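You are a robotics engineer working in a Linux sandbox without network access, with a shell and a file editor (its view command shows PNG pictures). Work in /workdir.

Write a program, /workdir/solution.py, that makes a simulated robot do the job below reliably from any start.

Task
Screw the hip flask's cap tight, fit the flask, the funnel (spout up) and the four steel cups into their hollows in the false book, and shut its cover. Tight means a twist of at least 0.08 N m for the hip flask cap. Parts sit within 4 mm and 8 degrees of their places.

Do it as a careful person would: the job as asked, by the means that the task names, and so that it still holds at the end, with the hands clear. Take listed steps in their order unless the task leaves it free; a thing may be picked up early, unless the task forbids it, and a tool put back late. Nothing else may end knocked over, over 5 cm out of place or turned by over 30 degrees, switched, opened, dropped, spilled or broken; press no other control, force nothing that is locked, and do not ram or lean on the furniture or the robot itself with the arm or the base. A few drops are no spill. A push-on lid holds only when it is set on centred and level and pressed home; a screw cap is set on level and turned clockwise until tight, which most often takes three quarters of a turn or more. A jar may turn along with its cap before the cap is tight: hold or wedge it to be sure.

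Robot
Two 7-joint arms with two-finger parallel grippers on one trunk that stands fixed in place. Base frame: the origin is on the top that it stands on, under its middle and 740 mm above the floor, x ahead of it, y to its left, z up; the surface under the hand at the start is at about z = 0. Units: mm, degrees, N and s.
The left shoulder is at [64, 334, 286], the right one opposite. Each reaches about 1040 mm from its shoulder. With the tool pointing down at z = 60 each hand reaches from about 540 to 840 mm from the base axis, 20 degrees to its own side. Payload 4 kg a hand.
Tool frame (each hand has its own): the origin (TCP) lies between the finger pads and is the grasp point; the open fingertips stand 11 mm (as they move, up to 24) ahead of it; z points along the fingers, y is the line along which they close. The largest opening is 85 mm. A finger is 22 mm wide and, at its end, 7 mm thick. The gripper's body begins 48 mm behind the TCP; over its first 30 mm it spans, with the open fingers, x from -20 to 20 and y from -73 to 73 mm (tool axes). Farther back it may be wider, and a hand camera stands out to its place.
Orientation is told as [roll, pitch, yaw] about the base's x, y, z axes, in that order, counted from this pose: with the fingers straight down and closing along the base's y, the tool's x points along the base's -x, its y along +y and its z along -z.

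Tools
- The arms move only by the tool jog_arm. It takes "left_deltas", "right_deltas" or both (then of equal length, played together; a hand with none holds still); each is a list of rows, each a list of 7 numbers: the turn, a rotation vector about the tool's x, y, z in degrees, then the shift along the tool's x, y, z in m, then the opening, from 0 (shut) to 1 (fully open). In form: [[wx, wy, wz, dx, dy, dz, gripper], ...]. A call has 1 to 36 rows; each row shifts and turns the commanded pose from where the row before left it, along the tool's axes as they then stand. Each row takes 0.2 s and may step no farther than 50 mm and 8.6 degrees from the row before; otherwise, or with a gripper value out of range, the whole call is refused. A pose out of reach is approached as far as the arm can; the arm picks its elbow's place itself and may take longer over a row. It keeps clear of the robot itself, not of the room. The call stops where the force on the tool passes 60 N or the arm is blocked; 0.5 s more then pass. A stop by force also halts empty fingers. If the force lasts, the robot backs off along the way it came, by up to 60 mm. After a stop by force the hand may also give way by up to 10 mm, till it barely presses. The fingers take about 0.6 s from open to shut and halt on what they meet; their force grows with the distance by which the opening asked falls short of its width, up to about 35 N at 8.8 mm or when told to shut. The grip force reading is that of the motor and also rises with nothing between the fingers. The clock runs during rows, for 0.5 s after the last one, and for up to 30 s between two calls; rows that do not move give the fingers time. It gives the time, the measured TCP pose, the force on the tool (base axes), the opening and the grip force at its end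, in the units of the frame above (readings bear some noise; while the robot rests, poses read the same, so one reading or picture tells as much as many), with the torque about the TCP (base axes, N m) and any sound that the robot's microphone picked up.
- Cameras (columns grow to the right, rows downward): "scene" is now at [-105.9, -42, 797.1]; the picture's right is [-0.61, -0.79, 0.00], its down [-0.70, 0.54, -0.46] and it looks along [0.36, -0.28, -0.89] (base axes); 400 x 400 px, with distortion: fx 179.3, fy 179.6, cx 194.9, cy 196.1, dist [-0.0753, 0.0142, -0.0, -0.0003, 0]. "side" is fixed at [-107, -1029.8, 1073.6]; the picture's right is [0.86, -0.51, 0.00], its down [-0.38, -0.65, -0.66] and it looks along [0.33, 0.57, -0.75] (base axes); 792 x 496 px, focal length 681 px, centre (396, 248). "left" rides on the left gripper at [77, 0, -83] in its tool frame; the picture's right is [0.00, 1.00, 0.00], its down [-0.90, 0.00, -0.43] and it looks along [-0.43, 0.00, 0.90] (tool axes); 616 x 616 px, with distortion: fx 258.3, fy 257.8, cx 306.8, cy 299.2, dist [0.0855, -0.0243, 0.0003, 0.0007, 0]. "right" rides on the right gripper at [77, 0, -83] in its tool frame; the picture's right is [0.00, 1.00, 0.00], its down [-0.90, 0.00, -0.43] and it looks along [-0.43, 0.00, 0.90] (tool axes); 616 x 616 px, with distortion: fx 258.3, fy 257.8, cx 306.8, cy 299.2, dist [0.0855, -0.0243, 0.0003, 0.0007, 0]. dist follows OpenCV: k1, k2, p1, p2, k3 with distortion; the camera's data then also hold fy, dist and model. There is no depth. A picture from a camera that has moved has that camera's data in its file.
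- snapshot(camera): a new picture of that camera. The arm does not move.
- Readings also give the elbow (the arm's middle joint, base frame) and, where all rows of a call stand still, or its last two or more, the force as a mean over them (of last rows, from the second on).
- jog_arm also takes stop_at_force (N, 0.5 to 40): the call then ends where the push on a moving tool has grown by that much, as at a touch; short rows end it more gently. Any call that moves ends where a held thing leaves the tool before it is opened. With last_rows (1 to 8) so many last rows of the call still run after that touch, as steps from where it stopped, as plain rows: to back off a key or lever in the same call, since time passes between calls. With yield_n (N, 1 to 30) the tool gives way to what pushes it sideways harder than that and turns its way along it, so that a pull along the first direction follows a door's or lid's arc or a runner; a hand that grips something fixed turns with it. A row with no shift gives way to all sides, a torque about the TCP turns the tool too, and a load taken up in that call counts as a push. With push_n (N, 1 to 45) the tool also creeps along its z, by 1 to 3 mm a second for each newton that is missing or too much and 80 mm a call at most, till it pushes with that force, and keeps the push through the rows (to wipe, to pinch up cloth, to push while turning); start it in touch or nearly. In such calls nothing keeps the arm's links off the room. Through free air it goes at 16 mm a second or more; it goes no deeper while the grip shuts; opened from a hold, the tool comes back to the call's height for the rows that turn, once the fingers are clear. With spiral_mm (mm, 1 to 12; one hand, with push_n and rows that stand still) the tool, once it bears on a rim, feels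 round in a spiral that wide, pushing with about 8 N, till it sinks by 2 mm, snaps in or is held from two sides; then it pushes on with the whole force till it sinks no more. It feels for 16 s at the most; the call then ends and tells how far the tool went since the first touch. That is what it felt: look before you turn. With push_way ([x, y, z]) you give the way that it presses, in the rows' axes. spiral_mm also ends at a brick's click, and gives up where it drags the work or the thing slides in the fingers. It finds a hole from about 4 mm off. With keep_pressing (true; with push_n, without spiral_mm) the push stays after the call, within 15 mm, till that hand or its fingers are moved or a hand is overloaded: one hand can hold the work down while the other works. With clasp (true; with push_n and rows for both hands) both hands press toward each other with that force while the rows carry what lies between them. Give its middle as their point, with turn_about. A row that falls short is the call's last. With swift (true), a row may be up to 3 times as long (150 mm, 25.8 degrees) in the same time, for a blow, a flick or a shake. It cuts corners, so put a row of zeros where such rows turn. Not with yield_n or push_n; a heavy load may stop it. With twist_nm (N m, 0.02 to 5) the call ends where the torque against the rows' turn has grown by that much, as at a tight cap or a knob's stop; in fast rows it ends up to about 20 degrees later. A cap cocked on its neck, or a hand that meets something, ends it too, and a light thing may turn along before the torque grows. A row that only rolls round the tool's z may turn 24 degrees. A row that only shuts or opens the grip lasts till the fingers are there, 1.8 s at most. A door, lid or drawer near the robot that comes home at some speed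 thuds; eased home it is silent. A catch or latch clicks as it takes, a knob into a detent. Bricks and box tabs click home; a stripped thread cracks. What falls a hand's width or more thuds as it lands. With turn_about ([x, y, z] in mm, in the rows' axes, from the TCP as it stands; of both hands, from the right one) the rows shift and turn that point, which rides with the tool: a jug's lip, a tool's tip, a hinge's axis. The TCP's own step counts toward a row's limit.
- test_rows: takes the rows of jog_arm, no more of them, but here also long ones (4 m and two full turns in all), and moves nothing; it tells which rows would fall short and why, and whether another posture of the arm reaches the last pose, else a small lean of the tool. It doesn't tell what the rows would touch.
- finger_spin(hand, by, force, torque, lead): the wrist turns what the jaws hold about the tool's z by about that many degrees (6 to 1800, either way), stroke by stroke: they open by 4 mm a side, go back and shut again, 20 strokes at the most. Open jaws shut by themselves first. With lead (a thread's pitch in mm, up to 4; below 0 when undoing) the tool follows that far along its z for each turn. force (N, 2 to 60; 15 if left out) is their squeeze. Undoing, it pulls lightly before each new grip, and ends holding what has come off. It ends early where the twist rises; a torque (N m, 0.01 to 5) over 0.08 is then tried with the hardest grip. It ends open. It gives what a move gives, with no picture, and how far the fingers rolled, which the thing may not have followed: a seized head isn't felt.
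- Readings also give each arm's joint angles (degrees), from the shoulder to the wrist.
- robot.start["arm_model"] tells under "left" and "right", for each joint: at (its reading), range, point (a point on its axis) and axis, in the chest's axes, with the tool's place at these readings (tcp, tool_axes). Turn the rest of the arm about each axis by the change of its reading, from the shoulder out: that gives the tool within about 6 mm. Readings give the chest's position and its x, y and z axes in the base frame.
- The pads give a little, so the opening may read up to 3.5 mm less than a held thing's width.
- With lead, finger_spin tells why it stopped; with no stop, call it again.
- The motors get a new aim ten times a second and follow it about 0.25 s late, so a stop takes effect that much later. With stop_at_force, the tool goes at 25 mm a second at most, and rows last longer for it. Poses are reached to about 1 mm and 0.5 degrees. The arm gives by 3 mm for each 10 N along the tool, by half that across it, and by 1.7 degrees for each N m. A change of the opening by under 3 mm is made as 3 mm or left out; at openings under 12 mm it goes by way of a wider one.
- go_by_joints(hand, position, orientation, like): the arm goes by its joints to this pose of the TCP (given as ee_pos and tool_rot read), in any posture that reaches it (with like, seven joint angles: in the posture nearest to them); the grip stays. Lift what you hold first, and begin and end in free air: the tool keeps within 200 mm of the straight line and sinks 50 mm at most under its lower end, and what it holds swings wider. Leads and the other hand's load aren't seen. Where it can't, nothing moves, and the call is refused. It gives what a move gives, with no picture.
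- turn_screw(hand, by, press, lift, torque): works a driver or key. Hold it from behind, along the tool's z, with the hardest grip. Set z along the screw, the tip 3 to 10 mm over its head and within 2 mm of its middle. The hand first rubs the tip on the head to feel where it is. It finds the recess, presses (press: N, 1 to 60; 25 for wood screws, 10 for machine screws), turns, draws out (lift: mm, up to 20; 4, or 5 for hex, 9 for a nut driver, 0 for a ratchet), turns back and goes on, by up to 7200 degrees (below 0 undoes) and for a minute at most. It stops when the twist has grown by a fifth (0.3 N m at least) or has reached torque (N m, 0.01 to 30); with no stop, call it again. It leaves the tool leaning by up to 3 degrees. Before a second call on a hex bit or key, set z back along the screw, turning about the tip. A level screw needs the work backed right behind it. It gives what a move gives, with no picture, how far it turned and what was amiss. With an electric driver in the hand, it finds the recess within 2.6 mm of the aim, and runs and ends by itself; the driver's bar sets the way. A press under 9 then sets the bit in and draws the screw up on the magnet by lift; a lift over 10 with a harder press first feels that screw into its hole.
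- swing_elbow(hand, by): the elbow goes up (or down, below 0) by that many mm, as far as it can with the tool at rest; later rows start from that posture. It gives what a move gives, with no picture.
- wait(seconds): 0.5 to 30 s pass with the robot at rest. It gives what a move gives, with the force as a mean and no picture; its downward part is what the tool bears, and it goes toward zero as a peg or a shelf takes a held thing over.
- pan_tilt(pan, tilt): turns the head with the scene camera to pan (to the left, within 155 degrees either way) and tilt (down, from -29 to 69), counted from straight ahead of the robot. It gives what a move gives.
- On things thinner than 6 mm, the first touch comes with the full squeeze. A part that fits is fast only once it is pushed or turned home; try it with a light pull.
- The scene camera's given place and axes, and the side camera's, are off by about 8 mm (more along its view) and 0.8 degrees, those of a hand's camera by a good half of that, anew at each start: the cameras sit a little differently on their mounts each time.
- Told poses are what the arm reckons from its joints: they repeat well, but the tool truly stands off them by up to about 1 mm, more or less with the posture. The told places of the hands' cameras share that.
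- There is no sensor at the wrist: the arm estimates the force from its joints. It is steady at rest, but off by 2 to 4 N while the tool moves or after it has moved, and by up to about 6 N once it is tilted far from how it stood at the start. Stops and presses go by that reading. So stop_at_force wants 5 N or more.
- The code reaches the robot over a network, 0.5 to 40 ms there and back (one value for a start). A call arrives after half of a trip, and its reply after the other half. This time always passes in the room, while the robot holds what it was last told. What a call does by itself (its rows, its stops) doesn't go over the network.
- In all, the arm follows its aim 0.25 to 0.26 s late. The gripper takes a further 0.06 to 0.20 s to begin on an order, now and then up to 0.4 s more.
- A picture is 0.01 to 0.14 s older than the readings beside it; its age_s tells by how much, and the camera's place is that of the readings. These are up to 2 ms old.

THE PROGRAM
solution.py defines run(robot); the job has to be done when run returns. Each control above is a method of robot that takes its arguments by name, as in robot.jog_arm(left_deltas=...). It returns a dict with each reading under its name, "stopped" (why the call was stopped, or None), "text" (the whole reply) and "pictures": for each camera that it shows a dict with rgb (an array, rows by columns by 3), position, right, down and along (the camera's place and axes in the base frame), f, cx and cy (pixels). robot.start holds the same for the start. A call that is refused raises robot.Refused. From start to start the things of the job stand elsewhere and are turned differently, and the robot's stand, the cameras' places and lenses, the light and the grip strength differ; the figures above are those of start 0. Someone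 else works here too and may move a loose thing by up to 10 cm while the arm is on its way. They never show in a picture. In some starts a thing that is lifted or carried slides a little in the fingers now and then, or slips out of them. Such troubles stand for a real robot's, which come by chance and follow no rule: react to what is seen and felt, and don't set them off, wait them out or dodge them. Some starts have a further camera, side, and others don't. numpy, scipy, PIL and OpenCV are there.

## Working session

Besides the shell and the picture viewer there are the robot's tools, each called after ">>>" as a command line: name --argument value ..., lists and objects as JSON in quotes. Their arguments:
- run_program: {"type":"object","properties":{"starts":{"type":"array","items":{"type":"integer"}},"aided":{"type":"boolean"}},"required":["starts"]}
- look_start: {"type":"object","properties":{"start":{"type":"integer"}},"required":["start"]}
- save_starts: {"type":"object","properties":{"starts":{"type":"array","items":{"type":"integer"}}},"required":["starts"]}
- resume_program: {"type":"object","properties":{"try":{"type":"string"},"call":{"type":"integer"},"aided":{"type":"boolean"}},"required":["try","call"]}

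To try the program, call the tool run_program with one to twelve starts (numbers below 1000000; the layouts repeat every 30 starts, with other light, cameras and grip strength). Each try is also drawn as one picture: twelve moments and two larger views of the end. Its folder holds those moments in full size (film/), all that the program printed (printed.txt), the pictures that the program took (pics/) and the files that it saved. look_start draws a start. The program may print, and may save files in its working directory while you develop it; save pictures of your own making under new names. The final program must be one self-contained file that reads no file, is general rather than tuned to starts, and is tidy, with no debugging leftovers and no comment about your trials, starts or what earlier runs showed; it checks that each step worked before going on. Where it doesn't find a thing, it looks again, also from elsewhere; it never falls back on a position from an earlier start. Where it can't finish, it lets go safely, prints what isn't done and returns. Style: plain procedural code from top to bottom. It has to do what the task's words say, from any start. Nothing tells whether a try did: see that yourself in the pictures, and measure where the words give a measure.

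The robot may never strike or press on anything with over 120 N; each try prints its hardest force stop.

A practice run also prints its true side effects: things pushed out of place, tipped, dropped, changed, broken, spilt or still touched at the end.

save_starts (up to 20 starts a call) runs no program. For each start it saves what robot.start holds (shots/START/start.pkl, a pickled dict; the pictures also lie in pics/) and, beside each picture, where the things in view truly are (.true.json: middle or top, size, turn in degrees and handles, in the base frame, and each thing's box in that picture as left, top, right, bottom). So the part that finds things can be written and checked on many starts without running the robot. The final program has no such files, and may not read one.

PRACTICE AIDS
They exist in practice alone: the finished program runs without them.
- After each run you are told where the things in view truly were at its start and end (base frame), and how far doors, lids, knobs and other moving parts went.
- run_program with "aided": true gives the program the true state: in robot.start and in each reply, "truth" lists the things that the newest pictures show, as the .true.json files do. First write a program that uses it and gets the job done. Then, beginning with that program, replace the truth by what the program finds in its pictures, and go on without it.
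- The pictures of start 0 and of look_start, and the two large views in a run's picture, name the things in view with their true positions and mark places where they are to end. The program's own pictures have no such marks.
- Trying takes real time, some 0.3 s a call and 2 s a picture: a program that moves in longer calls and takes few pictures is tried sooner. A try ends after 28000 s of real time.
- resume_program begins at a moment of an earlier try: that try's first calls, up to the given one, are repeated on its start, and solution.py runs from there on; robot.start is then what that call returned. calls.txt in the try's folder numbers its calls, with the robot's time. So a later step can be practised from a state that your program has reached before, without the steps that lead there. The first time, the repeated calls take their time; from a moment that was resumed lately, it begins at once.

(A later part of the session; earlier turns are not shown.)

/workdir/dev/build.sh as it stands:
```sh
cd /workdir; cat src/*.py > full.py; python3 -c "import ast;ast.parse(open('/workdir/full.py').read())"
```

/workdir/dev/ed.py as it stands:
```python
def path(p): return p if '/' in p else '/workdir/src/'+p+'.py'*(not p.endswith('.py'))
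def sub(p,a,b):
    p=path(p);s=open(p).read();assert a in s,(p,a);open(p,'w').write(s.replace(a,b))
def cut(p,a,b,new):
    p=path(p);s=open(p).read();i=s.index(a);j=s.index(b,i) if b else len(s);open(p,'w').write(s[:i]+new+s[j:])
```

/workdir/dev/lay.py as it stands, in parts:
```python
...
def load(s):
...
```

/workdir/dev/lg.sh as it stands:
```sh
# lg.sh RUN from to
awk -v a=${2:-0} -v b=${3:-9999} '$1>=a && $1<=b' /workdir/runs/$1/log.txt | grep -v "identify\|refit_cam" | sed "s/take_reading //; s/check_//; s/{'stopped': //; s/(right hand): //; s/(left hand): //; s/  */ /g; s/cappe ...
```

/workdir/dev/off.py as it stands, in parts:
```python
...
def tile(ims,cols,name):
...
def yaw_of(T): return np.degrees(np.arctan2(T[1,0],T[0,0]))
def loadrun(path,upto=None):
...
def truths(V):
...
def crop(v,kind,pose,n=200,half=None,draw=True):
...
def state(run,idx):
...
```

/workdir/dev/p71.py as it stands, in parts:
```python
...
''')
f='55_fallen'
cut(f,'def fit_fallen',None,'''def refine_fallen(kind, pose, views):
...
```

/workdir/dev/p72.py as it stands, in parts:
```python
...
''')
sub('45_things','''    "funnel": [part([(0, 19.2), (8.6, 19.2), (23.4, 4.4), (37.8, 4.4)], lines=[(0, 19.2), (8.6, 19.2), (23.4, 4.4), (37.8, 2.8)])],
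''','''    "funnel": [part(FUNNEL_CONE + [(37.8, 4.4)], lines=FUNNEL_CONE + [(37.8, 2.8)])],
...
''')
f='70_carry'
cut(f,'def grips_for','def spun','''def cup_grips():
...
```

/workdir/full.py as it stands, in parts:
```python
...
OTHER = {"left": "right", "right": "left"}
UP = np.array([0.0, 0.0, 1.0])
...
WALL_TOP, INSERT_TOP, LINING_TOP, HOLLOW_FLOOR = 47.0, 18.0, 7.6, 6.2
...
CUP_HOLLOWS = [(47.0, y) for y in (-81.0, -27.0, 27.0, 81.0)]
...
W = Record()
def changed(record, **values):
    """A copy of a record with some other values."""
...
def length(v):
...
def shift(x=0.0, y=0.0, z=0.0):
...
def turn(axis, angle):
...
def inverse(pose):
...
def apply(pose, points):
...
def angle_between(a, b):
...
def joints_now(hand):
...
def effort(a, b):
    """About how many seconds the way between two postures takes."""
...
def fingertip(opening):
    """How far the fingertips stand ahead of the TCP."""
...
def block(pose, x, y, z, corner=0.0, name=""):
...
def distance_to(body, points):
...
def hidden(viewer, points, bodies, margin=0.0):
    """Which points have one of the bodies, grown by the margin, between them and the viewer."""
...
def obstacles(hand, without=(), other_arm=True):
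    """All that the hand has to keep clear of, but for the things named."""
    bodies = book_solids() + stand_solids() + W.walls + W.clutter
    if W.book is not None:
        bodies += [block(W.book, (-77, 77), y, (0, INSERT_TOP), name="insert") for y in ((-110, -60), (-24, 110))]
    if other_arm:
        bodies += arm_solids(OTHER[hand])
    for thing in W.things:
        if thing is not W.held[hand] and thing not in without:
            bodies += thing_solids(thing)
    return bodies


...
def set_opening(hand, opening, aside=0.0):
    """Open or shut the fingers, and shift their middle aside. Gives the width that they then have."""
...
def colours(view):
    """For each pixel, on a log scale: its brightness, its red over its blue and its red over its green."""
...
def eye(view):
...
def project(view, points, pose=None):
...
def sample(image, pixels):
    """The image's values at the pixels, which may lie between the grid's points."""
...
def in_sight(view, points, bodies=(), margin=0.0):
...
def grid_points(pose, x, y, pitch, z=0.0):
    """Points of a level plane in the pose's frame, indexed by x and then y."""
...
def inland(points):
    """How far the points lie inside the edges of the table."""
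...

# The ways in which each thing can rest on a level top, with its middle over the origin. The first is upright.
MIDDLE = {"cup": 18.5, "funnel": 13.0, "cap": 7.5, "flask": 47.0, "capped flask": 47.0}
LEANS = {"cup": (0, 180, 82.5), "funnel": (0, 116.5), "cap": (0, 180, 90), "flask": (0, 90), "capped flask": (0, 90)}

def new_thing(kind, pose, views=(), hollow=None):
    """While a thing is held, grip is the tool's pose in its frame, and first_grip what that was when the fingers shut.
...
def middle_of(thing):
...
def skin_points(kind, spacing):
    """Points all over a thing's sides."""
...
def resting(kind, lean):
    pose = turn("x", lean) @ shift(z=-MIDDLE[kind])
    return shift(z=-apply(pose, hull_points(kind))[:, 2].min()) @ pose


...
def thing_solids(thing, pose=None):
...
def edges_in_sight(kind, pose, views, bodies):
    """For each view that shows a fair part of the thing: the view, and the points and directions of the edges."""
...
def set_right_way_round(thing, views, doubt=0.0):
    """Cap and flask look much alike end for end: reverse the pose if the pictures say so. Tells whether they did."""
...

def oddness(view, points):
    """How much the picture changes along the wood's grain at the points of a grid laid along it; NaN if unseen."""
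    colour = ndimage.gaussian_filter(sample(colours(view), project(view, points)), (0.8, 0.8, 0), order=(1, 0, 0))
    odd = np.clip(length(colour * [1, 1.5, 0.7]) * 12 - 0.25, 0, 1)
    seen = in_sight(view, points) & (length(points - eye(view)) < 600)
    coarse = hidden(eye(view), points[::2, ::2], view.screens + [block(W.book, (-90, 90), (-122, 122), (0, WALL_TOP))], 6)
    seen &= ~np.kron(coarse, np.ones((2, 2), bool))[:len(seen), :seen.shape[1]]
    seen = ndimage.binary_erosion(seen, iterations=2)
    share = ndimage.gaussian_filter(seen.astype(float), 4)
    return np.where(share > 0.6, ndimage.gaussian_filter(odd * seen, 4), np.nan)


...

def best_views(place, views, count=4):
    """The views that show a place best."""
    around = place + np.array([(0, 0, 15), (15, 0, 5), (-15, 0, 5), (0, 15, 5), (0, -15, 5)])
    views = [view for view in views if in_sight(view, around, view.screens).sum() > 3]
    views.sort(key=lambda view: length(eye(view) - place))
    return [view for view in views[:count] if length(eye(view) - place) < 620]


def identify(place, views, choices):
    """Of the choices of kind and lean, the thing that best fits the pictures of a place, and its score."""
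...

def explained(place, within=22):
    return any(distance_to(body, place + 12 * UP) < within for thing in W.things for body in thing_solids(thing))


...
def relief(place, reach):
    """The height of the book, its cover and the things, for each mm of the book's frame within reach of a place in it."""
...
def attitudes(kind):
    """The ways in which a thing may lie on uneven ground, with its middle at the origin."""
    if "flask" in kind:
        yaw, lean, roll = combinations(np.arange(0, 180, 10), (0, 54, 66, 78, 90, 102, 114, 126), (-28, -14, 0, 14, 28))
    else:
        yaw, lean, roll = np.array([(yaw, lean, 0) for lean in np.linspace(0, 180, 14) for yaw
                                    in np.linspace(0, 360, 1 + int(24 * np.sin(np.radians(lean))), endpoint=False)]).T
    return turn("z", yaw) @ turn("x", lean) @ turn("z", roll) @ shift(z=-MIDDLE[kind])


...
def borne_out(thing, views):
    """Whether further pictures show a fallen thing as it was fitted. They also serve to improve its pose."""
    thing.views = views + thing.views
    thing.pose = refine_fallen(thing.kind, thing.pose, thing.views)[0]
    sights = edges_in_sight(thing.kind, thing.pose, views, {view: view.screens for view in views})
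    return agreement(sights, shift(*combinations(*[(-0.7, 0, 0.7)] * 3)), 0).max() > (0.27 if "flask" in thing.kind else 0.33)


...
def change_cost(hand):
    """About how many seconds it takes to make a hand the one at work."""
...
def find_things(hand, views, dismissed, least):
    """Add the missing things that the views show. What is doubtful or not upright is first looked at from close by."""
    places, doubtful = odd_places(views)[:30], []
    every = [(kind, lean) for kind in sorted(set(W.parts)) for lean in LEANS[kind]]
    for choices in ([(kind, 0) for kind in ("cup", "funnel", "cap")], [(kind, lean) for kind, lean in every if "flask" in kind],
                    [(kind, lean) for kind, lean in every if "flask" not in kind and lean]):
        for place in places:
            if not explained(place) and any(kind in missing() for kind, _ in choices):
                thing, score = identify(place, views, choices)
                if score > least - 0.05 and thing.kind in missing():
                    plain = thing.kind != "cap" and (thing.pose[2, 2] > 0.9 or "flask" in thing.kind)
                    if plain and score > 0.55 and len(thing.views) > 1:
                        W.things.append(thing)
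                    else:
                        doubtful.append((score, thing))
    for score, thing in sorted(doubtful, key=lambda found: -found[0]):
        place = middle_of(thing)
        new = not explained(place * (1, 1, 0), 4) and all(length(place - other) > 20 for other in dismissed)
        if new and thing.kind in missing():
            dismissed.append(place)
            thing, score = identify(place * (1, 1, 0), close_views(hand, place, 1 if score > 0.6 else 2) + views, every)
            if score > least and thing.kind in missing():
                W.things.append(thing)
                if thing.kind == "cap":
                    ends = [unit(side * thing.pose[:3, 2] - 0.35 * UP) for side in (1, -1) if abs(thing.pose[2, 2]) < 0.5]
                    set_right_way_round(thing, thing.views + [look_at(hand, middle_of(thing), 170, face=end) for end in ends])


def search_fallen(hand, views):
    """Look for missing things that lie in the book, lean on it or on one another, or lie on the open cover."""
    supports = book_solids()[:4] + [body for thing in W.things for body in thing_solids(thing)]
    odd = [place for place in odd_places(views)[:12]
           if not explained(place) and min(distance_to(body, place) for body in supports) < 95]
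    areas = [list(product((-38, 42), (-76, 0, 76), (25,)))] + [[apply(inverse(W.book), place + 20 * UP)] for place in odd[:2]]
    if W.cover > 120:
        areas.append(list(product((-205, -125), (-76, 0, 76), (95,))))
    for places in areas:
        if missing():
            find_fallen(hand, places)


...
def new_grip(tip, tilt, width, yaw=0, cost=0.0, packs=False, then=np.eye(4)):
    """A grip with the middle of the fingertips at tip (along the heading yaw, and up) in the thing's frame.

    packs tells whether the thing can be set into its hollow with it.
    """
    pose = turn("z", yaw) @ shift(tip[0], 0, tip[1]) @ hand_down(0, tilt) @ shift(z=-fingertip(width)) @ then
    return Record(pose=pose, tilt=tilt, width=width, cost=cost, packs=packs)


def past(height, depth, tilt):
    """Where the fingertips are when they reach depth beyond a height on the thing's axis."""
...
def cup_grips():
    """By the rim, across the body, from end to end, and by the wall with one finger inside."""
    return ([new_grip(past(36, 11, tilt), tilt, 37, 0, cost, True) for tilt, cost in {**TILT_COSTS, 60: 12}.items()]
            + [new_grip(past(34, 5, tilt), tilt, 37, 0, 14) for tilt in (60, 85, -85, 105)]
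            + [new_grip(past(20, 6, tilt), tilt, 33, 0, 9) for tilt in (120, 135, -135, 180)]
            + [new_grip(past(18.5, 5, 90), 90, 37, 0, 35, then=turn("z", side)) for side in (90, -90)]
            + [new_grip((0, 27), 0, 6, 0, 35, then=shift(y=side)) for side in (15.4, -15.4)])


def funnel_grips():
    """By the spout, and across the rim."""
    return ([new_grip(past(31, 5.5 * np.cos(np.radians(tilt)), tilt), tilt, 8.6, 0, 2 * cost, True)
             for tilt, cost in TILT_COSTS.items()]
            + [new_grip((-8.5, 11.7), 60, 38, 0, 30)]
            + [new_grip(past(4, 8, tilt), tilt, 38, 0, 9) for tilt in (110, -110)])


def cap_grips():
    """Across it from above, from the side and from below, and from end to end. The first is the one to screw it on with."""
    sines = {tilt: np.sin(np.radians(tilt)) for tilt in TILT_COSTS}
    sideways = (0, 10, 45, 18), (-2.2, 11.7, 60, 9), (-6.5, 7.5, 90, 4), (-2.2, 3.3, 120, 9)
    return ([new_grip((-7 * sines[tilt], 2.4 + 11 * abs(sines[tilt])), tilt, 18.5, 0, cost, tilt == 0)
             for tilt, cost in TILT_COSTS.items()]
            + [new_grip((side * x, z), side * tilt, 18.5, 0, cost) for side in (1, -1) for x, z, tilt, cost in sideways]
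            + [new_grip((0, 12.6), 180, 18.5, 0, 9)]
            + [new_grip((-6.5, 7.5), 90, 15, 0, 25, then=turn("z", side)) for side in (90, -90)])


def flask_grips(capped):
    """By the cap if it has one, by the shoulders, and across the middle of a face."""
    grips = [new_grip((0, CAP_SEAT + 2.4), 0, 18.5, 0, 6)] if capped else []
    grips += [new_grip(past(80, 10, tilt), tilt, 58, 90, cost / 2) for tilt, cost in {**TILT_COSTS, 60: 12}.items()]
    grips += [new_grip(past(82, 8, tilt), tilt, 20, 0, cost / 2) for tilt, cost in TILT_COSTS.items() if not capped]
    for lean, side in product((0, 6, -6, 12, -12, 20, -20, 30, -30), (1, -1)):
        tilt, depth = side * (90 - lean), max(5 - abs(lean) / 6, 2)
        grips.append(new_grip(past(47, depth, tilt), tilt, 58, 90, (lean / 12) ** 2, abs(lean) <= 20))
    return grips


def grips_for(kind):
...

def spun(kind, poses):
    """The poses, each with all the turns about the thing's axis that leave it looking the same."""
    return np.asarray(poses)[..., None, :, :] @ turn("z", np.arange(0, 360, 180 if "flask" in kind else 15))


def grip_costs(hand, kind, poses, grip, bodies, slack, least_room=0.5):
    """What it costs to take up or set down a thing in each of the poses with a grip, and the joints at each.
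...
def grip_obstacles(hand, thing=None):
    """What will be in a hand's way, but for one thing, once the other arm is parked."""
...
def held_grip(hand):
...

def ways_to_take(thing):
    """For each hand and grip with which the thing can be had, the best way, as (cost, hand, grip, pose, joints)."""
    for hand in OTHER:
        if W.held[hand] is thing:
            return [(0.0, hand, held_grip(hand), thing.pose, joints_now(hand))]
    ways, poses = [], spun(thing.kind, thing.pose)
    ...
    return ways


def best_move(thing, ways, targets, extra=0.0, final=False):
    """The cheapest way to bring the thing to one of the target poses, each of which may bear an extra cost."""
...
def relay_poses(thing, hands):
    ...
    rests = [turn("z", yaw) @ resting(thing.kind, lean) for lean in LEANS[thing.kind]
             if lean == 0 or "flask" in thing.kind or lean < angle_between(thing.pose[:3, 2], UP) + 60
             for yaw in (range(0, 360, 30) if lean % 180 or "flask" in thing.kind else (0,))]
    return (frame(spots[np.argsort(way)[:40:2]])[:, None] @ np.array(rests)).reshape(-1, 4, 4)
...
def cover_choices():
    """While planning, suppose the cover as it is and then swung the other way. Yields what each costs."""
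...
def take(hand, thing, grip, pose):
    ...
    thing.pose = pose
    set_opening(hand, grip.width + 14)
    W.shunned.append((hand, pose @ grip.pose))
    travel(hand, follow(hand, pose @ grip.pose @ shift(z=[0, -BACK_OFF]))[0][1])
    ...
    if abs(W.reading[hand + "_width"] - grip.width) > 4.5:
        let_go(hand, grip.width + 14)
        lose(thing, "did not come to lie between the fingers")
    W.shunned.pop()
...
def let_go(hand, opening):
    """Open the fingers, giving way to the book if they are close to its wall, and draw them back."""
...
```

```bash
cd /workdir && cat src/20_motion.py; sh dev/lg.sh 037_start138 100 700 | head -60
```

```text
# ---------------------------------------------------------------- moving

def rows_along(start, poses, opening, stride):
    """Rows for jog_arm that lead in straight lines from start through the poses."""
    rows = []
    for pose in poses:
        step = step_between(start, pose)
        count = int(np.ceil(max(length(step[:3]) / stride, length(step[3:]) / 8.4, 1e-6)))
        stations = nudge(np.linspace(0, 1, count + 1)[:, None] * step)
        for part in step_between(stations[:-1], stations[1:]):
            rows.append([*part[3:].tolist(), *(part[:3] / 1000).tolist(), float(opening / FULL_OPENING)])
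        start = pose
    return rows


def take_reading(hand, reply):
    """Keep a reply's readings. Gives why the call fell short, if it did."""
    W.reading = reply
    why = reply["stopped"] or next((key + ": " + str(reply[key]) for key in reply if "out of reach" in key), None)
    if why:
        W.aim[hand] = tool_pose(hand)
    for side, thing in W.held.items():
        if thing is not None:
            before, thing.pose = middle_of(thing), tool_pose(side) @ inverse(thing.grip) if side == hand else thing.pose
            if reply[side + "_width"] < max(W.grip[side].width - 6, 1):
                W.last_seen += list(np.linspace(before, middle_of(thing), 6))
                lose(thing, "has slipped out of the fingers")
    return why


def jog(hand, poses, stride=45.0, rest=0, **options):
    """Move through the poses and stand still for some rows. Gives why the move fell short, if it did."""
    poses = list(poses) + [poses[-1]] * rest
    rows = rows_along(W.aim[hand], poses, W.opening[hand], stride)
    W.aim[hand] = poses[-1]
    for first in range(0, len(rows), 36):
        why = take_reading(hand, W.robot.jog_arm(**{hand + "_deltas": rows[first:first + 36]}, **options))
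        if why:
            return why
    return None


def move(hand, poses, stride=45.0, rest=0, **options):
    why = jog(hand, poses, stride, rest, **options)
    if why:
        raise Trouble(f"the {hand} hand did not get there: {why}")


def correct(hand):
    """Have the next move make up for how far the joints have stuck short of their aim."""
    W.aim[hand] = W.aim[hand] @ nudge(step_between(W.aim[hand], tool_pose(hand)) * [0.8, 0.8, 0.8, 0.5, 0.5, 0.5])


def set_opening(hand, opening, aside=0.0):
    """Open or shut the fingers, and shift their middle aside. Gives the width that they then have."""
    W.opening[hand] = float(np.clip(opening, 0, FULL_OPENING))
    jog(hand, [W.aim[hand] @ shift(y=aside)], rest=2 if aside else 1)
    return W.reading[hand + "_width"]


def robot_accepts(hand, poses):
    """Whether the robot itself reckons that it gets through the poses."""
    poses = np.array(poses)[np.unique(np.linspace(len(poses) - 1, 0, 34).round().astype(int))]
    steps = step_between(np.concatenate([W.aim[hand][None], poses[:-1]]), poses)
    rows = [[*step[3:].tolist(), *(step[:3] / 1000).tolist(), float(W.opening[hand] / FULL_OPENING)] for step in steps]
    try:
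        return "fall short" not in W.robot.test_rows(**{hand + "_deltas": rows})["text"]
    except W.robot.Refused:
        return False


def joint_line(hand, a, b):
    """Postures on the straight way from a to b, one for each row of a move."""
    fine = np.linspace(a, b, 9)
    poses = forward(hand, fine)
    steps = step_between(poses[:-1], poses[1:])
    count = max(8 * length(steps[:, :3]).max() / 42, 8 * length(steps[:, 3:]).max() / 8, effort(a, b) * 4, 1)
    return np.linspace(a, b, int(np.ceil(count)) + 1)[1:]


def raised(hand, joints, height, radius, upright=False):
    """A posture like the given one with the hand up at a height and the wrist within a radius of the arm's foot."""
    pose = forward(hand, joints)
    pose[2, 3] = max(pose[2, 3], height)
    if upright:
        pose = shift(*W.shoulder[hand][:2]) @ turn("z", joints[0]) @ shift(radius, 0, height) @ hand_down(180 - joints[5])
    wrist = apply(pose, (0, 0, -HAND_LENGTH)) - W.shoulder[hand]
    far = np.sqrt(max(715.0 ** 2 - wrist[2] ** 2, 1))
    out = length(wrist[:2])
    pose[:2, 3] += unit(wrist[:2]) * (min(out, far, radius) - out)
    joints = joints + wrap(solve(hand, pose, 0 if upright else joints[3]) - joints)
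    return np.clip(joints, JOINT_LOW, JOINT_HIGH)


def legs(hand, stops):
    return [joint_line(hand, a, b) for a, b in zip(stops, stops[1:]) if effort(a, b) > 1e-3] or [stops[-1][None]]


def way_through(hand, stops):
    return np.vstack(legs(hand, stops))


def detour(start, goal, margin_of):
    """Stops between two postures, found by growing a tree of random clear steps from each till the two can be joined.

    The longer that takes, the narrower the steps may be.
    """
    trees = [[start]], [[goal]]
    for count in range(700):
        own, other, least = trees[count % 2], trees[1 - count % 2], min(3 - count / 20, 0)
        near = own[W.dice.integers(len(own))][-1] if count % 3 == 0 else start + W.dice.random(6) * (goal - start)
        wish = W.dice.normal(near - (0, 10, 0, 0, 0, 0), 35 * W.dice.random(6)).clip(JOINT_LOW, JOINT_HIGH)
        branch = min(own, key=lambda stops: effort(stops[-1], wish))
        stop = branch[-1] + (wish - branch[-1]) / max(effort(branch[-1], wish) / W.dice.uniform(0.2, 0.9), 1)
        if margin_of([branch[-1], stop]) >= least:
            own.append(branch + [stop])
            rest = min(other, key=lambda stops: effort(stops[-1], stop))
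            if margin_of([stop, rest[-1]]) >= least:
                stops = (own[-1] + rest[::-1])[::1 - 2 * (count % 2)]
                for i in range(len(stops) - 2, 0, -1):
                    if margin_of([stops[i - 1], stops[i + 1]]) >= least:
                        del stops[i]
                return stops
    return None


def clear_ways(hand, goal, patient):
    """Lists of stops that lead to the goal clear of everything, the lowest path first."""
    start, bodies, opening = joints_now(hand), obstacles(hand), min(W.reading[hand + "_width"], FULL_OPENING)
    load = None if W.held[hand] is None else load_spheres(W.held[hand])
    at_ends = clearance(hand, np.array([start, goal]), opening, bodies, load)
    ends = forward(hand, np.array([start, goal]))[:, :3, 3]

    def margin_of(stops):
        way = way_through(hand, stops)
        before = np.vstack([stops[0], way[:-1]])
        tested = np.vstack([before + share * (way - before) for share in (0.33, 0.67, 1)])
        places = forward(hand, tested)[:, :3, 3]
        wanted = np.minimum(22, np.min(at_ends - 2 + 0.12 * length(places[:, None] - ends), 1))
        room = clearance(hand, tested, opening, bodies, load)
        astray = (places[:, 2] < min(ends[:, 2].min() - 8, 70)) | (inland(places) < min(inland(ends).min() - 80, -250))
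        overhang = 0 if load is None else np.clip(min(inland(ends).min(), 70) - 10 - inland(places), 0, 140) / 20
        return np.min(np.where((room < np.minimum(wanted, 3)) | astray, -99, np.minimum(room - wanted, 0) - overhang))

    routes = [[(height, 999)] for height in (0, 130, 180, 240, 320)] + [[(240, 330)], [(320, 330)]]
    routes += [[(first, 999), (height, 185, True)] for height in (200, 260, 330) for first in (130, height)]
    narrow = []
    for route in routes:
        stops = [start, *(raised(hand, start, *leg) for leg in route), *(raised(hand, goal, *leg) for leg in route[::-1]), goal]
        margin = margin_of(stops)
        if margin >= 0:
            yield stops
        elif margin > -8:
            narrow.append((margin, stops))
    for _, stops in sorted(narrow, key=lambda route: -route[0]):
        yield stops
    stops = detour(start, goal, margin_of) if patient else None
    if stops:
        yield stops


def go_by_joints(hand, joints):
    """Go to exactly this posture. Tells whether the robot agreed to."""
    pose = forward(hand, joints)
    angles = Rotation.from_matrix((pose @ inverse(hand_down()))[:3, :3]).as_euler("xyz", degrees=True)
    try:
        reply = W.robot.go_by_joints(hand=hand, position=pose[:3, 3].tolist(), orientation=angles.tolist(),
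                                     like=(JOINT_SIGNS[hand] * np.insert(joints, 2, 0)).tolist())
    except W.robot.Refused:
        return False
    W.aim[hand] = pose
    why = take_reading(hand, reply)
    if why:
        raise Trouble(f"the {hand} arm did not get into its posture: {why}")
    return True


def tidy_elbow(hand, slack=70.0):
    """Bring the elbow back up to where the plans expect it."""
    if length(elbow_frame(hand, joints_now(hand))[:3, 3] - W.reading[hand + "_elbow"]) > slack:
        W.reading = W.robot.swing_elbow(hand=hand, by=300)


def try_travel(hand, goal, patient=True):
    """Go through free air to a posture. Tells whether there was a way.

    Rows leave the elbow free to stray, so with the elbow near the wall the arm goes by its joints, in short hops.
    """
    for stops in clear_ways(hand, goal, patient):
        way = way_through(hand, stops)
        if robot_accepts(hand, forward(hand, way)):
            near_wall = distance_to(W.walls[0], elbow_frame(hand, way)[:, :3, 3]).min() < 270
            for leg in legs(hand, stops) if near_wall else [way]:
                for hop in np.array_split(leg, int(np.ceil(len(leg) / (8 if near_wall else 30)))):
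                    if not (near_wall and go_by_joints(hand, hop[-1])):
                        move(hand, forward(hand, hop), 49.0, rest=1)
                        tidy_elbow(hand)
            return True
        tidy_elbow(hand, 30)
    return False


def travel(hand, goal):
    if not in_range(goal) or not try_travel(hand, goal):
        raise Trouble(f"there is no clear way for the {hand} hand")


109.2 swing_elbow right -> 110.7
110.7 resting cap [0.72, 0.74] err[ 0.9 0. -0.5] tilt 0/0 
115.1 take right cap tilt -15 w 18.4
116.8 held 0.58 w18.4 [-0.6 -0.1 0.3 -0.1] err[ 0.5 -0.3 -0.1] tilt 0/0 pic15 
119.0 TROUBLE the cap has slipped out of the fingers [0.42, 0.58]
119.0 set_down TROUBLE the cap has slipped out of the fingers [0.42, 0.58]
119.0 start_cap TROUBLE the cap has slipped out of the fingers [0.42, 0.58]
119.0 back_off 
140.3 swing_elbow right -> 142.0
142.0 find_things missing [] pics 22 (22s)
155.5 resting cap [0.51, 0.57] 
161.7 take right cap tilt 180 w 18.4
163.4 held 0.47 w18.4 [ 0.4 -0. 0.1 -1.1] err[0. 0.3 0.2] tilt 179/180 pic23 
167.9 held 0.61 w18.4 [ 0.2 -0.2 0. -0.8] err[ 0.7 1.4 -0.2] tilt 180/179 pic24 
170.4 held 0.59 w18.4 [ 0.4 -0.1 -0. -0.8] err[-0.2 1.1 -0.1] tilt 180/179 pic25 
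173.0 right [578.5, -181.7, 27.1] 'row 8 FORCE'} 
176.5 resting cap [0.61, 0.61] err[ 0.4 0.9 -0.5] tilt 180/180 
176.5 set_down right [ 578 -182 15] (18s)
195.8 go_by_joints right -> 198.2
198.2 go_by_joints right -> 200.6
200.6 go_by_joints right -> 202.9
202.9 go_by_joints right -> 205.2
205.2 resting cap [0.61, 0.62] err[ 0.2 0.7 -0.5] tilt 180/180 
210.8 take right cap tilt -120 w 18.0
212.5 held 0.62 w18.0 [-0.2 -0.1 0.9 2.9] err[ 0.7 1.1 -0.4] tilt 177/179 pic28 
212.5 go_by_joints right -> 214.9
214.9 go_by_joints right -> 217.6
217.6 go_by_joints right -> 220.1
220.1 TROUBLE the cap has slipped out of the fingers [0.6, 0.62]
220.1 set_down TROUBLE the cap has slipped out of the fingers [0.6, 0.62]
220.1 start_cap TROUBLE the cap has slipped out of the fingers [0.6, 0.62]
220.1 back_off 
258.0 swing_elbow right -> 259.9
259.9 find_things missing ['cap'] pics 36 (27s) MB 318
269.9 swing_elbow right -> 271.3
275.3 swing_elbow right -> 276.4
284.2 fit_fallen cap 0.54 [-11 -71 13] err[ 1.7 0.5 -0.5] tilt 9/180 pics 39 (23s)
310.6 swing_elbow right -> 312.8
312.8 borne_out cap True err[1.3 0.5 0.2] tilt 9/180 
312.8 start_cap TROUBLE the cap lies where no hand can get it [0.44, 0.5]
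312.8 back_off 
333.6 find_things missing ['cap'] pics 46 (22s)
342.8 swing_elbow right -> 344.0
348.1 swing_elbow right -> 349.2
349.2 fit_fallen cap 0.52 [-11 -71 14] err[1.4 0.6 0.5] tilt 177/180 pics 49 (33s)
378.0 borne_out cap True err[1. 1. 0.6] tilt 175/180 
378.0 start_cap TROUBLE the cap lies where no hand can get it [0.39, 0.53]
378.0 back_off 
397.6 find_things missing ['cap'] pics 56 (18s)
406.8 swing_elbow right -> 408.0
412.1 swing_elbow right -> 413.2
413.2 fit_fallen cap 0.53 [-11 -71 14] err[1.5 0.8 0.4] tilt 177/180 pics 59 (26s)
440.4 borne_out cap True err[1.1 1. 0.8] tilt 175/180 
440.4 start_cap TROUBLE the cap lies where no hand can get it [0.38, 0.53]
440.4 back_off 
467.6 swing_elbow right -> 469.2
469.2 find_things missing [] pics 67 (22s)
473.2 swing_elbow right -> 474.3
474.3 resting flask [0.65, 0.67] err[0.6 0.9 0. ] tilt 0/0 
478.6 take right flask tilt 0 w 20.2
```

```bash
cd /workdir && cp full.py dev/full_037.py && cd dev && cat > t21.py <<'E'
# share of random rests in the book for which some grip exists
from off import *
import collections
rng=np.random.default_rng(1);R=collections.defaultdict(list);bad=collections.defaultdict(list)
for run,idx in (('037_start138',39),('037_start136',40),('037_start133',25),('037_start140',25)):
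    state(run,idx);W.held={h:None for h in OTHER};W.shunned=[];W.clutter=[];W.cover=150.;keep=[t for t in W.things if t.hollow is None and t.grip is None]
    for kind,leans in (('cap',(0,180,90)),('cup',(0,180,82.5)),('funnel',(0,116.5))):
        for lean in leans:
            n=0
            while n<int(sys.argv[1]):
                W.things=keep
                T=turn('z',rng.uniform(0,360))@resting(kind,lean);P=apply(T,skin_points(kind,2));p=rng.uniform((-85,-118),(85,118))
                p=np.clip(p,(-76.5,-109.5)-P[:,:2].min(0),(76.5,109.5)-P[:,:2].max(0))
                if rng.random()<.2 and kind=='cap': p=np.array(CUP_HOLLOWS[rng.integers(4)])+rng.uniform(-3,3,2)
                h=relief((*p,0),60);z=h[tuple((P[:,:2]*.97+60).round().astype(int).T)]-P[:,2]
                if abs(h[60,60]-z.max())>1.5: continue
                t=new_thing(kind,W.book@shift(*p,z.max())@T);W.things=keep+[t];n+=1
                w=[x for _ in cover_choices() for x in ways_to_take(t)];R[kind,lean].append(bool(w))
                if not w: bad[kind,lean].append((int(p[0]),int(p[1]),int(z.max()),int(yaw_of(T))))
for k in R: print(k,round(np.mean(R[k]),2),bad[k][:9])
E
time python t21.py 10
```

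```text
('cap', 0) 0.5 [(67, -83, 18, -175), (-67, 59, 18, -162), (-16, -69, 6, 48), (-37, -3, 6, -89), (48, -26, 6, 57), (-67, 6, 18, -29), (44, -29, 6, -131), (47, -80, 6, 32), (-49, -15, 6, 178)]
('cap', 180) 0.35 [(44, 29, 6, -76), (46, -25, 6, 2), (49, 25, 6, -68), (-67, -57, 18, 92), (46, 27, 6, 81), (61, 99, 18, -33), (47, 29, 6, -147), (-67, -67, 18, 155), (-67, 3, 18, 179)]
('cap', 90) 0.22 [(-22, -12, 6, -98), (13, 98, 18, 112), (44, 22, 6, -75), (0, -98, 18, -111), (46, -82, 6, 106), (46, 79, 6, -55), (-18, 97, 18, -57), (-43, -48, 6, -80), (46, -26, 6, 130)]
('cup', 0) 0.98 [(-57, 87, 18, 60)]
('cup', 180) 0.85 [(-40, -55, 6, -144), (-57, 90, 18, 8), (-57, 90, 18, -82), (-57, 90, 18, -179), (-57, 79, 18, 175), (-51, 90, 18, -71)]
('cup', 82.5) 0.65 [(51, -54, 17, -152), (-51, 29, 18, -60), (-56, 84, 18, 153), (52, -7, 18, 107), (-16, -35, 6, -164), (13, 83, 18, -145), (-54, 23, 18, -100), (53, 0, 18, 73), (-50, 71, 18, -135)]
('funnel', 0) 1.0 []
('funnel', 116.5) 0.45 [(54, 55, 17, -166), (-52, 76, 17, -88), (57, 59, 17, 174), (26, 86, 17, -41), (-8, 77, 17, -63), (-45, 13, 17, 16), (53, -52, 17, -112), (56, -63, 17, -91), (-11, 90, 17, 133)]
real	1m53.795s
user	1m50.942s
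sys	0m0.329s
```

```bash
cd /workdir/dev && cat > e1.py <<'E'
from ed import *
sub('10_geom','''        bodies += [block(W.book, (-77, 77), y, (0, INSERT_TOP), name="insert") for y in ((-110, -60), (-24, 110))]
''','''        # The insert round the flask's hollow and its notches. The fingertips may touch down on it.
        spans = [*product([(-77, 77)], [(-110, -91), (6, 110)]), *product([(-77, -59), (1, 77)], [(-110, -60), (-24, 110)])]
        bodies += [block(W.book, x, y, (0, INSERT_TOP - 2.5), name="insert") for x, y in spans + [((24, 77), (-60, -24))]]
''')
sub('45_things','''# The ways in which each thing can rest on a level top, with its middle over the origin. The first is upright.
''','''# The ways in which each thing can rest on a level top. The first is upright; at -90 the flask is on its narrow side.
''')
sub('45_things','''"cap": (0, 180, 90), "flask": (0, 90), "capped flask": (0, 90)}''','''"cap": (0, 180, 90), "flask": (0, 90, -90), "capped flask": (0, 90, -90)}''')
sub('45_things','''    pose = turn("x", lean) @ shift(z=-MIDDLE[kind])
''','''    """The pose of a thing that rests with its middle over the origin."""
    pose = turn("x", lean) @ turn("z", 90 * (lean < 0)) @ shift(z=-MIDDLE[kind])
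''')
sub('70_carry','''    packs tells whether the thing can be set into its hollow with it.
''','''    packs tells whether the thing can be set into its hollow with it. The fingers come opened wider than it by slack.
''')
sub('70_carry','''width=width, cost=cost, packs=packs)''','''width=width, slack=14, cost=cost, packs=packs)''')
sub('70_carry','''            + [new_grip(past(20, 6, tilt), tilt, 33, 0, 9) for tilt in (120, 135, -135, 180)]
''','''            + [new_grip(past(20, 6, tilt), tilt, 33, 0, 9) for tilt in (120, 135, -135, 180)]
            + [new_grip(past(20, 5, 80), 80, 35, 0, 20)]
''')
sub('70_carry','''            + [new_grip((-8.5, 11.7), 60, 38, 0, 30)]
''','''            + [new_grip((-8.5, 11.7), 60, 38, 0, 30), new_grip(past(34, 3, 116), 116, 8.6, 0, 30)]
''')
sub('70_carry','''    """Across it from above, from the side and from below, and from end to end. The first is the one to screw it on with."""
''','''    """Across it from above, from the side and from below, and from end to end; then by the little that a hollow leaves of it.

    The first is the one to screw it on with.
    """
''')
sub('70_carry','''            + [new_grip((-6.5, 7.5), 90, 15, 0, 25, then=turn("z", side)) for side in (90, -90)])
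''','''            + [new_grip((x, 7.5), 90, 15, 0, 32 + x, then=turn("z", side)) for x in (-6.5, 3.5) for side in (90, -90)]
            + [new_grip((0, z), tilt, 18.5, 0, 35) for z, tilt in ((11.6, 0), (3.4, 180))])
''')
sub('70_carry','''    """By the cap if it has one, by the shoulders, and across the middle of a face."""''','''    """By the cap if it has one, by the shoulders, by its faces, and across the middle of a face."""''')
sub('70_carry','''    for lean, side in product((0, 6, -6,''','''    grips += [new_grip(past(58, -5, tilt), tilt, 20, 0, 14) for tilt in (45, -45, 60, -60, 75, -75)]
    for lean, side in product((0, 6, -6,''')
sub('70_carry','''def spun(kind, poses):''','''def makeshift_grips(kind):
    """For a thing in a tight spot: the usual grips with the fingers barely open, leant over and shifted to a pad's edge."""
    grips = []
    for grip, lean, aside in product(grips_for(kind), (0, 20, -20), (0, 6, -6)):
        tip = shift(z=fingertip(grip.width) - 3)
        pose = grip.pose @ tip @ turn("y", lean) @ shift(aside) @ inverse(tip)
        grips.append(changed(grip, pose=pose, slack=8, cost=30 + grip.cost / 3 + abs(lean) / 5 + abs(aside), packs=False))
    return grips


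def spun(kind, poses):''')
cut('70_carry','def ways_to_take(thing):','def best_move(','''def ways_with(thing, grips):
    """For each free hand and each of the grips with which the thing can be had, the best (cost, hand, grip, pose, joints)."""
    ways, poses = [], spun(thing.kind, thing.pose)
    for hand in [hand for hand in OTHER if W.held[hand] is None]:
        bodies = grip_obstacles(hand, thing)
        for grip in grips:
            costs, joints = grip_costs(hand, thing.kind, poses, grip, bodies, grip.slack)
            costs = costs + effort(joints_now(hand), joints) / 2 + grip.cost + change_cost(hand)
            best = np.argmin(costs)
            if np.isfinite(costs[best]):
                ways.append((costs[best], hand, grip, poses[best], joints[best]))
    return sorted(ways, key=lambda way: way[0])


def ways_to_take(thing):
    """The grip that a hand has on the thing, or else the usual ways to take it, or else the best makeshifts."""
    for hand in OTHER:
        if W.held[hand] is thing:
            return [(0.0, hand, held_grip(hand), thing.pose, joints_now(hand))]
    return ways_with(thing, grips_for(thing.kind)) or ways_with(thing, makeshift_grips(thing.kind))[:12]


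''')
sub('70_carry','''    set_opening(hand, grip.width + 14)
''','''    set_opening(hand, grip.width + grip.slack)
''')
sub('70_carry','''        let_go(hand, grip.width + 14)
''','''        let_go(hand, grip.width + grip.slack)
''')
sub('70_carry','''             if lean == 0 or "flask" in thing.kind or lean < angle_between(thing.pose[:3, 2], UP) + 60
''','''             if 0 <= lean < (180 if "flask" in thing.kind else angle_between(thing.pose[:3, 2], UP) + 60)
''')
E
python e1.py && sh build.sh && time python t21.py 10
```

```text
('cap', 0) 1.0 []
('cap', 180) 0.9 [(61, 99, 18, -33), (-59, -100, 18, 161), (63, 93, 18, -141), (-59, -93, 18, -52)]
('cap', 90) 0.9 [(-65, -100, 18, 12), (-66, -85, 18, 72), (60, -97, 18, -119), (-59, -100, 18, 9)]
('cup', 0) 1.0 []
('cup', 180) 0.92 [(-57, 90, 18, 8), (-57, 90, 18, -82), (-57, 90, 18, -179)]
('cup', 82.5) 0.9 [(-56, 84, 18, 153), (-56, 89, 17, 94), (-54, 83, 18, 133), (-49, 82, 17, 119)]
('funnel', 0) 1.0 []
('funnel', 116.5) 0.82 [(57, 59, 17, 174), (-11, 90, 17, 133), (-61, -87, 17, -152), (-54, 86, 17, -61), (-55, -92, 17, -52), (-53, -91, 17, 48), (-53, 86, 17, 50)]
real	4m54.836s
user	4m49.708s
sys	0m0.281s
```

```bash
cd /workdir/dev && grep -n "view.things\|\.odd\|explained(" ../src/*.py && cat > e2.py <<'E'
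from ed import *
cut('50_find','def oddness(view, points):','def best_views(','''def unscreened(view, points, bodies, margin):
    """Which points of a fine grid are not behind the bodies, judged by every other one."""
    coarse = hidden(eye(view), points[::2, ::2], bodies, margin)
    return ~np.kron(coarse, np.ones((2, 2), bool))[:len(points), :points.shape[1]]


def oddness(view, points, known):
    """How much the picture changes along the wood's grain at the points of a grid laid along it.

    It is NaN where the table is unseen or lies behind one of the known bodies.
    """
    if view.odd is None:
        colour = ndimage.gaussian_filter(sample(colours(view), project(view, points)), (0.8, 0.8, 0), order=(1, 0, 0))
        seen = in_sight(view, points) & (length(points - eye(view)) < 600)
        seen &= unscreened(view, points, view.screens + [block(W.book, (-90, 90), (-122, 122), (0, WALL_TOP))], 6)
        view.odd = np.float32(length(colour * [1, 1.5, 0.7]) * 12 - 0.25).clip(0, 1), ndimage.binary_erosion(seen, iterations=2)
    odd, seen = view.odd
    free = unscreened(view, points, known, 4)
    share = ndimage.gaussian_filter(seen.astype(np.float32), 4)
    return np.where(free & (share > 0.6), ndimage.gaussian_filter(odd * (seen & free), 4), np.nan)


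def odd_places(views, pitch=2.5):
    """Places on the table where the pictures show something other than wood and the known things, the clearest first."""
    corners = apply(turn("z", -W.grain) @ W.table, [(x, y, 0) for x in W.table_x for y in W.table_y])
    points = grid_points(turn("z", W.grain), *np.c_[corners.min(0), corners.max(0)][:2], pitch, 14)
    known = [body for thing in W.things for body in thing_solids(thing)]
    odd = np.ma.masked_invalid([oddness(view, points, known) for view in views])
    odd = np.exp(np.ma.log(odd + 0.02).mean(0)).filled(0) * (inland(points) > 5)
    peaks = (odd == ndimage.maximum_filter(odd, 13)) & (odd > 0.07)
    return points[peaks][np.argsort(-odd[peaks])] * (1, 1, 0)


''')
cut('50_find','def explained(',None,'''def explained(place, things, within):
    return any(distance_to(body, place + 12 * UP) < within for thing in things for body in thing_solids(thing))


''')
sub('60_look','''    places, doubtful = odd_places(views)[:30], []''','''    places, doubtful, known = odd_places(views)[:30], [], len(W.things)''')
sub('60_look','''            if not explained(place) and any(''','''            if not explained(place, W.things[known:], 22) and any(''')
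sub('60_look','''not explained(place * (1, 1, 0), 4)''','''not explained(place * (1, 1, 0), W.things, 4)''')
sub('60_look','''    odd = [place for place in odd_places(views)[:12]
           if not explained(place) and min(distance_to(body, place) for body in supports) < 95]''','''    odd = [place for place in odd_places(views)[:6] if min(distance_to(body, place) for body in supports) < 95]''')
sub('55_fallen','''(-28, -14, 0, 14, 28))''','''(0, 14, -14, 28, -28, 50, -50, 90))''')
sub('55_fallen','''    sights = edges_in_sight(thing.kind, thing.pose, views, {view: view.screens for view in views})
    return agreement''','''    set_right_way_round(thing, thing.views)
    sights = edges_in_sight(thing.kind, thing.pose, views, {view: view.screens for view in views})
    return agreement''')
E
python e2.py && sh build.sh && cat > t20.py <<'E'
from off import *
V=loadrun('037_start136',41);state('037_start136',40)
cap=np.array([527,-595,9.])
U=V[27:41]
for n in (4,14,14):
    t=time.time();pl=odd_places(U[:n])
    print(round(time.time()-t,1),[(np.int32(p[:2]).tolist(),round(float(length(p[:2]-cap[:2])))) for p in pl[:12]])
E
python t20.py; sh lg.sh 037_start139 290 420; grep identify ../runs/037_start139/log.txt | awk '$1>300 && $1<420' | head -20; tail -5 ../runs/037_start139/printed.txt
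```

```text
../src/30_cam.py:13:    view.things = [body for thing in W.things for body in thing_solids(thing)]
../src/40_book.py:69:    keep = in_sight(view, apply(book, points), [body for body in view.screens + view.things if body.name != "book"], 1.5)
../src/50_find.py:148:        if view.odd is None:
../src/50_find.py:149:            view.odd = oddness(view, points).astype(np.float32)
../src/50_find.py:150:    odd = np.ma.masked_invalid([view.odd for view in views])
../src/50_find.py:187:def explained(place, within=22):
../src/60_look.py:200:            if not explained(place) and any(kind in missing() for kind, _ in choices):
../src/60_look.py:210:        new = not explained(place * (1, 1, 0), 4) and all(length(place - other) > 20 for other in dismissed)
../src/60_look.py:225:           if not explained(place) and min(distance_to(body, place) for body in supports) < 95]
0.8 [([335, -572], 193), ([525, -595], 1), ([596, -539], 89), ([267, -156], 509), ([293, -576], 235), ([579, -505], 104), ([559, -516], 85), ([495, -481], 117), ([447, -514], 113), ([421, -530], 123), ([395, -546], 140), ([490, -543], 63)]
2.4 [([887, -674], 369), ([527, -593], 1), ([335, -572], 193), ([69, -18], 736), ([598, -538], 91), ([-12, -232], 650), ([293, -576], 235), ([260, -149], 519), ([577, -499], 108), ([559, -516], 85), ([831, -716], 328), ([732, -823], 307)]
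0.8 [([887, -674], 369), ([527, -593], 1), ([335, -572], 193), ([69, -18], 736), ([598, -538], 91), ([-12, -232], 650), ([293, -576], 235), ([260, -149], 519), ([577, -499], 108), ([559, -516], 85), ([831, -716], 328), ([732, -823], 307)]
292.7 swing_elbow right -> 294.1
294.1 resting G [0.63, 0.63] err[ 0.1 -1. 0. ] tilt 0/0 
298.6 take right G tilt 84 w 58.0
300.3 held 0.62 w58.0 [-0.4 1.3 0.2 0.6] err[ 1. -0.8 -0.4] tilt 1/0 pic29 
302.5 TROUBLE the G has slipped out of the fingers [0.56, 0.62]
302.5 set_down TROUBLE the G has slipped out of the fingers [0.56, 0.62]
302.5 back_off 
314.6 find_things missing ['G'] pics 34 (21s)
336.4 swing_elbow right -> 338.4 MB 395
351.5 swing_elbow right -> 352.6
369.0 swing_elbow right -> 371.6
371.6 find_things missing ['G'] pics 42 (43s)
403.1 swing_elbow right -> 404.2
417.3 swing_elbow right -> 418.8
At 1159 s: a capped flask is nowhere to be seen.
At 1388 s: a capped flask is nowhere to be seen.
At 1570 s: a capped flask is nowhere to be seen.
Not done: a capped flask is not in its hollow; a cup is not in its hollow; a funnel is not in its hollow; a cup is not in its hollow; a cup is not in its hollow; a cup is not in its hollow; the cover is not shut.
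real 2522 sim 1606.1 MB 522
```

```bash
cd /workdir/dev && cat > t22.py <<'E'
from off import *
V=loadrun('037_start139',34);state('037_start139',33)
U=V[30:34];print([(t['name'],t['centre'],t['tilt'],t['yaw']) for t in truths(U) if 'flask' in t['name']])
pl=odd_places(U);ims=[]
for p in pl[:4]:
    t,s=identify(p,U,[('capped flask',l) for l in LEANS['flask']]);print(np.int32(p),round(s,2),t and (middle_of(t),len(t.views)))
    if s>.45 and not ims: ims=[crop(v,t.kind,t.pose,300,90) for v in t.views]
tile(ims,4,'a')
E
python t22.py; cat > t23.py <<'E'
# false fits next to known things
from off import *
for run in sys.argv[1:]:
    P=pickle.load(open(f'/workdir/runs/{run}/pics.pkl','rb'))[0]
    n=next(i for i,d in enumerate(P) if 'take' in d['tag']);del P
    V=loadrun(run,n);state(run,n);V=[v for v in V if v.name!='scene'];out=[];t0=time.time()
    pl=[p for p in odd_places(V)[:30] if explained(p,W.things,22)]
    for p in pl:
        t,s=identify(p,V,[(k,l) for k in ('cup','cap','funnel') for l in LEANS[k]])
        if s>.33: out.append((t.kind,int(angle_between(t.pose[:3,2],UP)),round(float(s),2),len(t.views)))
    print(run,len(pl),out,round(time.time()-t0),flush=True)
E
export OMP_NUM_THREADS=1; (python t23.py 037_start13{2,3,4,5} & python t23.py 037_start14{0,1,2,3}; wait)
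```

```text
[('hip flask', [366.0, -626.0, 29.0], 90, -72.0), ('hip flask cap', [381.0, -675.0, 29.0], 90, -162.0)]
[ 361 -604    0] 0.65 (array([ 364.6, -621.3,   28.8]), 4)
[ 382 -678    0] 0.41 (array([ 369.4, -637.1,   28.8]), 2)
[ 699 -567    0] 0.0 None
[ 379 -655    0] 0.65 (array([ 364.6, -621.3,   28.8]), 4)
037_start140 10 [] 12
037_start132 12 [] 15
037_start141 8 [] 11
037_start133 14 [] 16
037_start142 10 [] 12
037_start134 9 [] 13
037_start143 13 [] 16
037_start135 15 [('funnel', 116, 0.34, 3), ('funnel', 116, 0.34, 3)] 17
```

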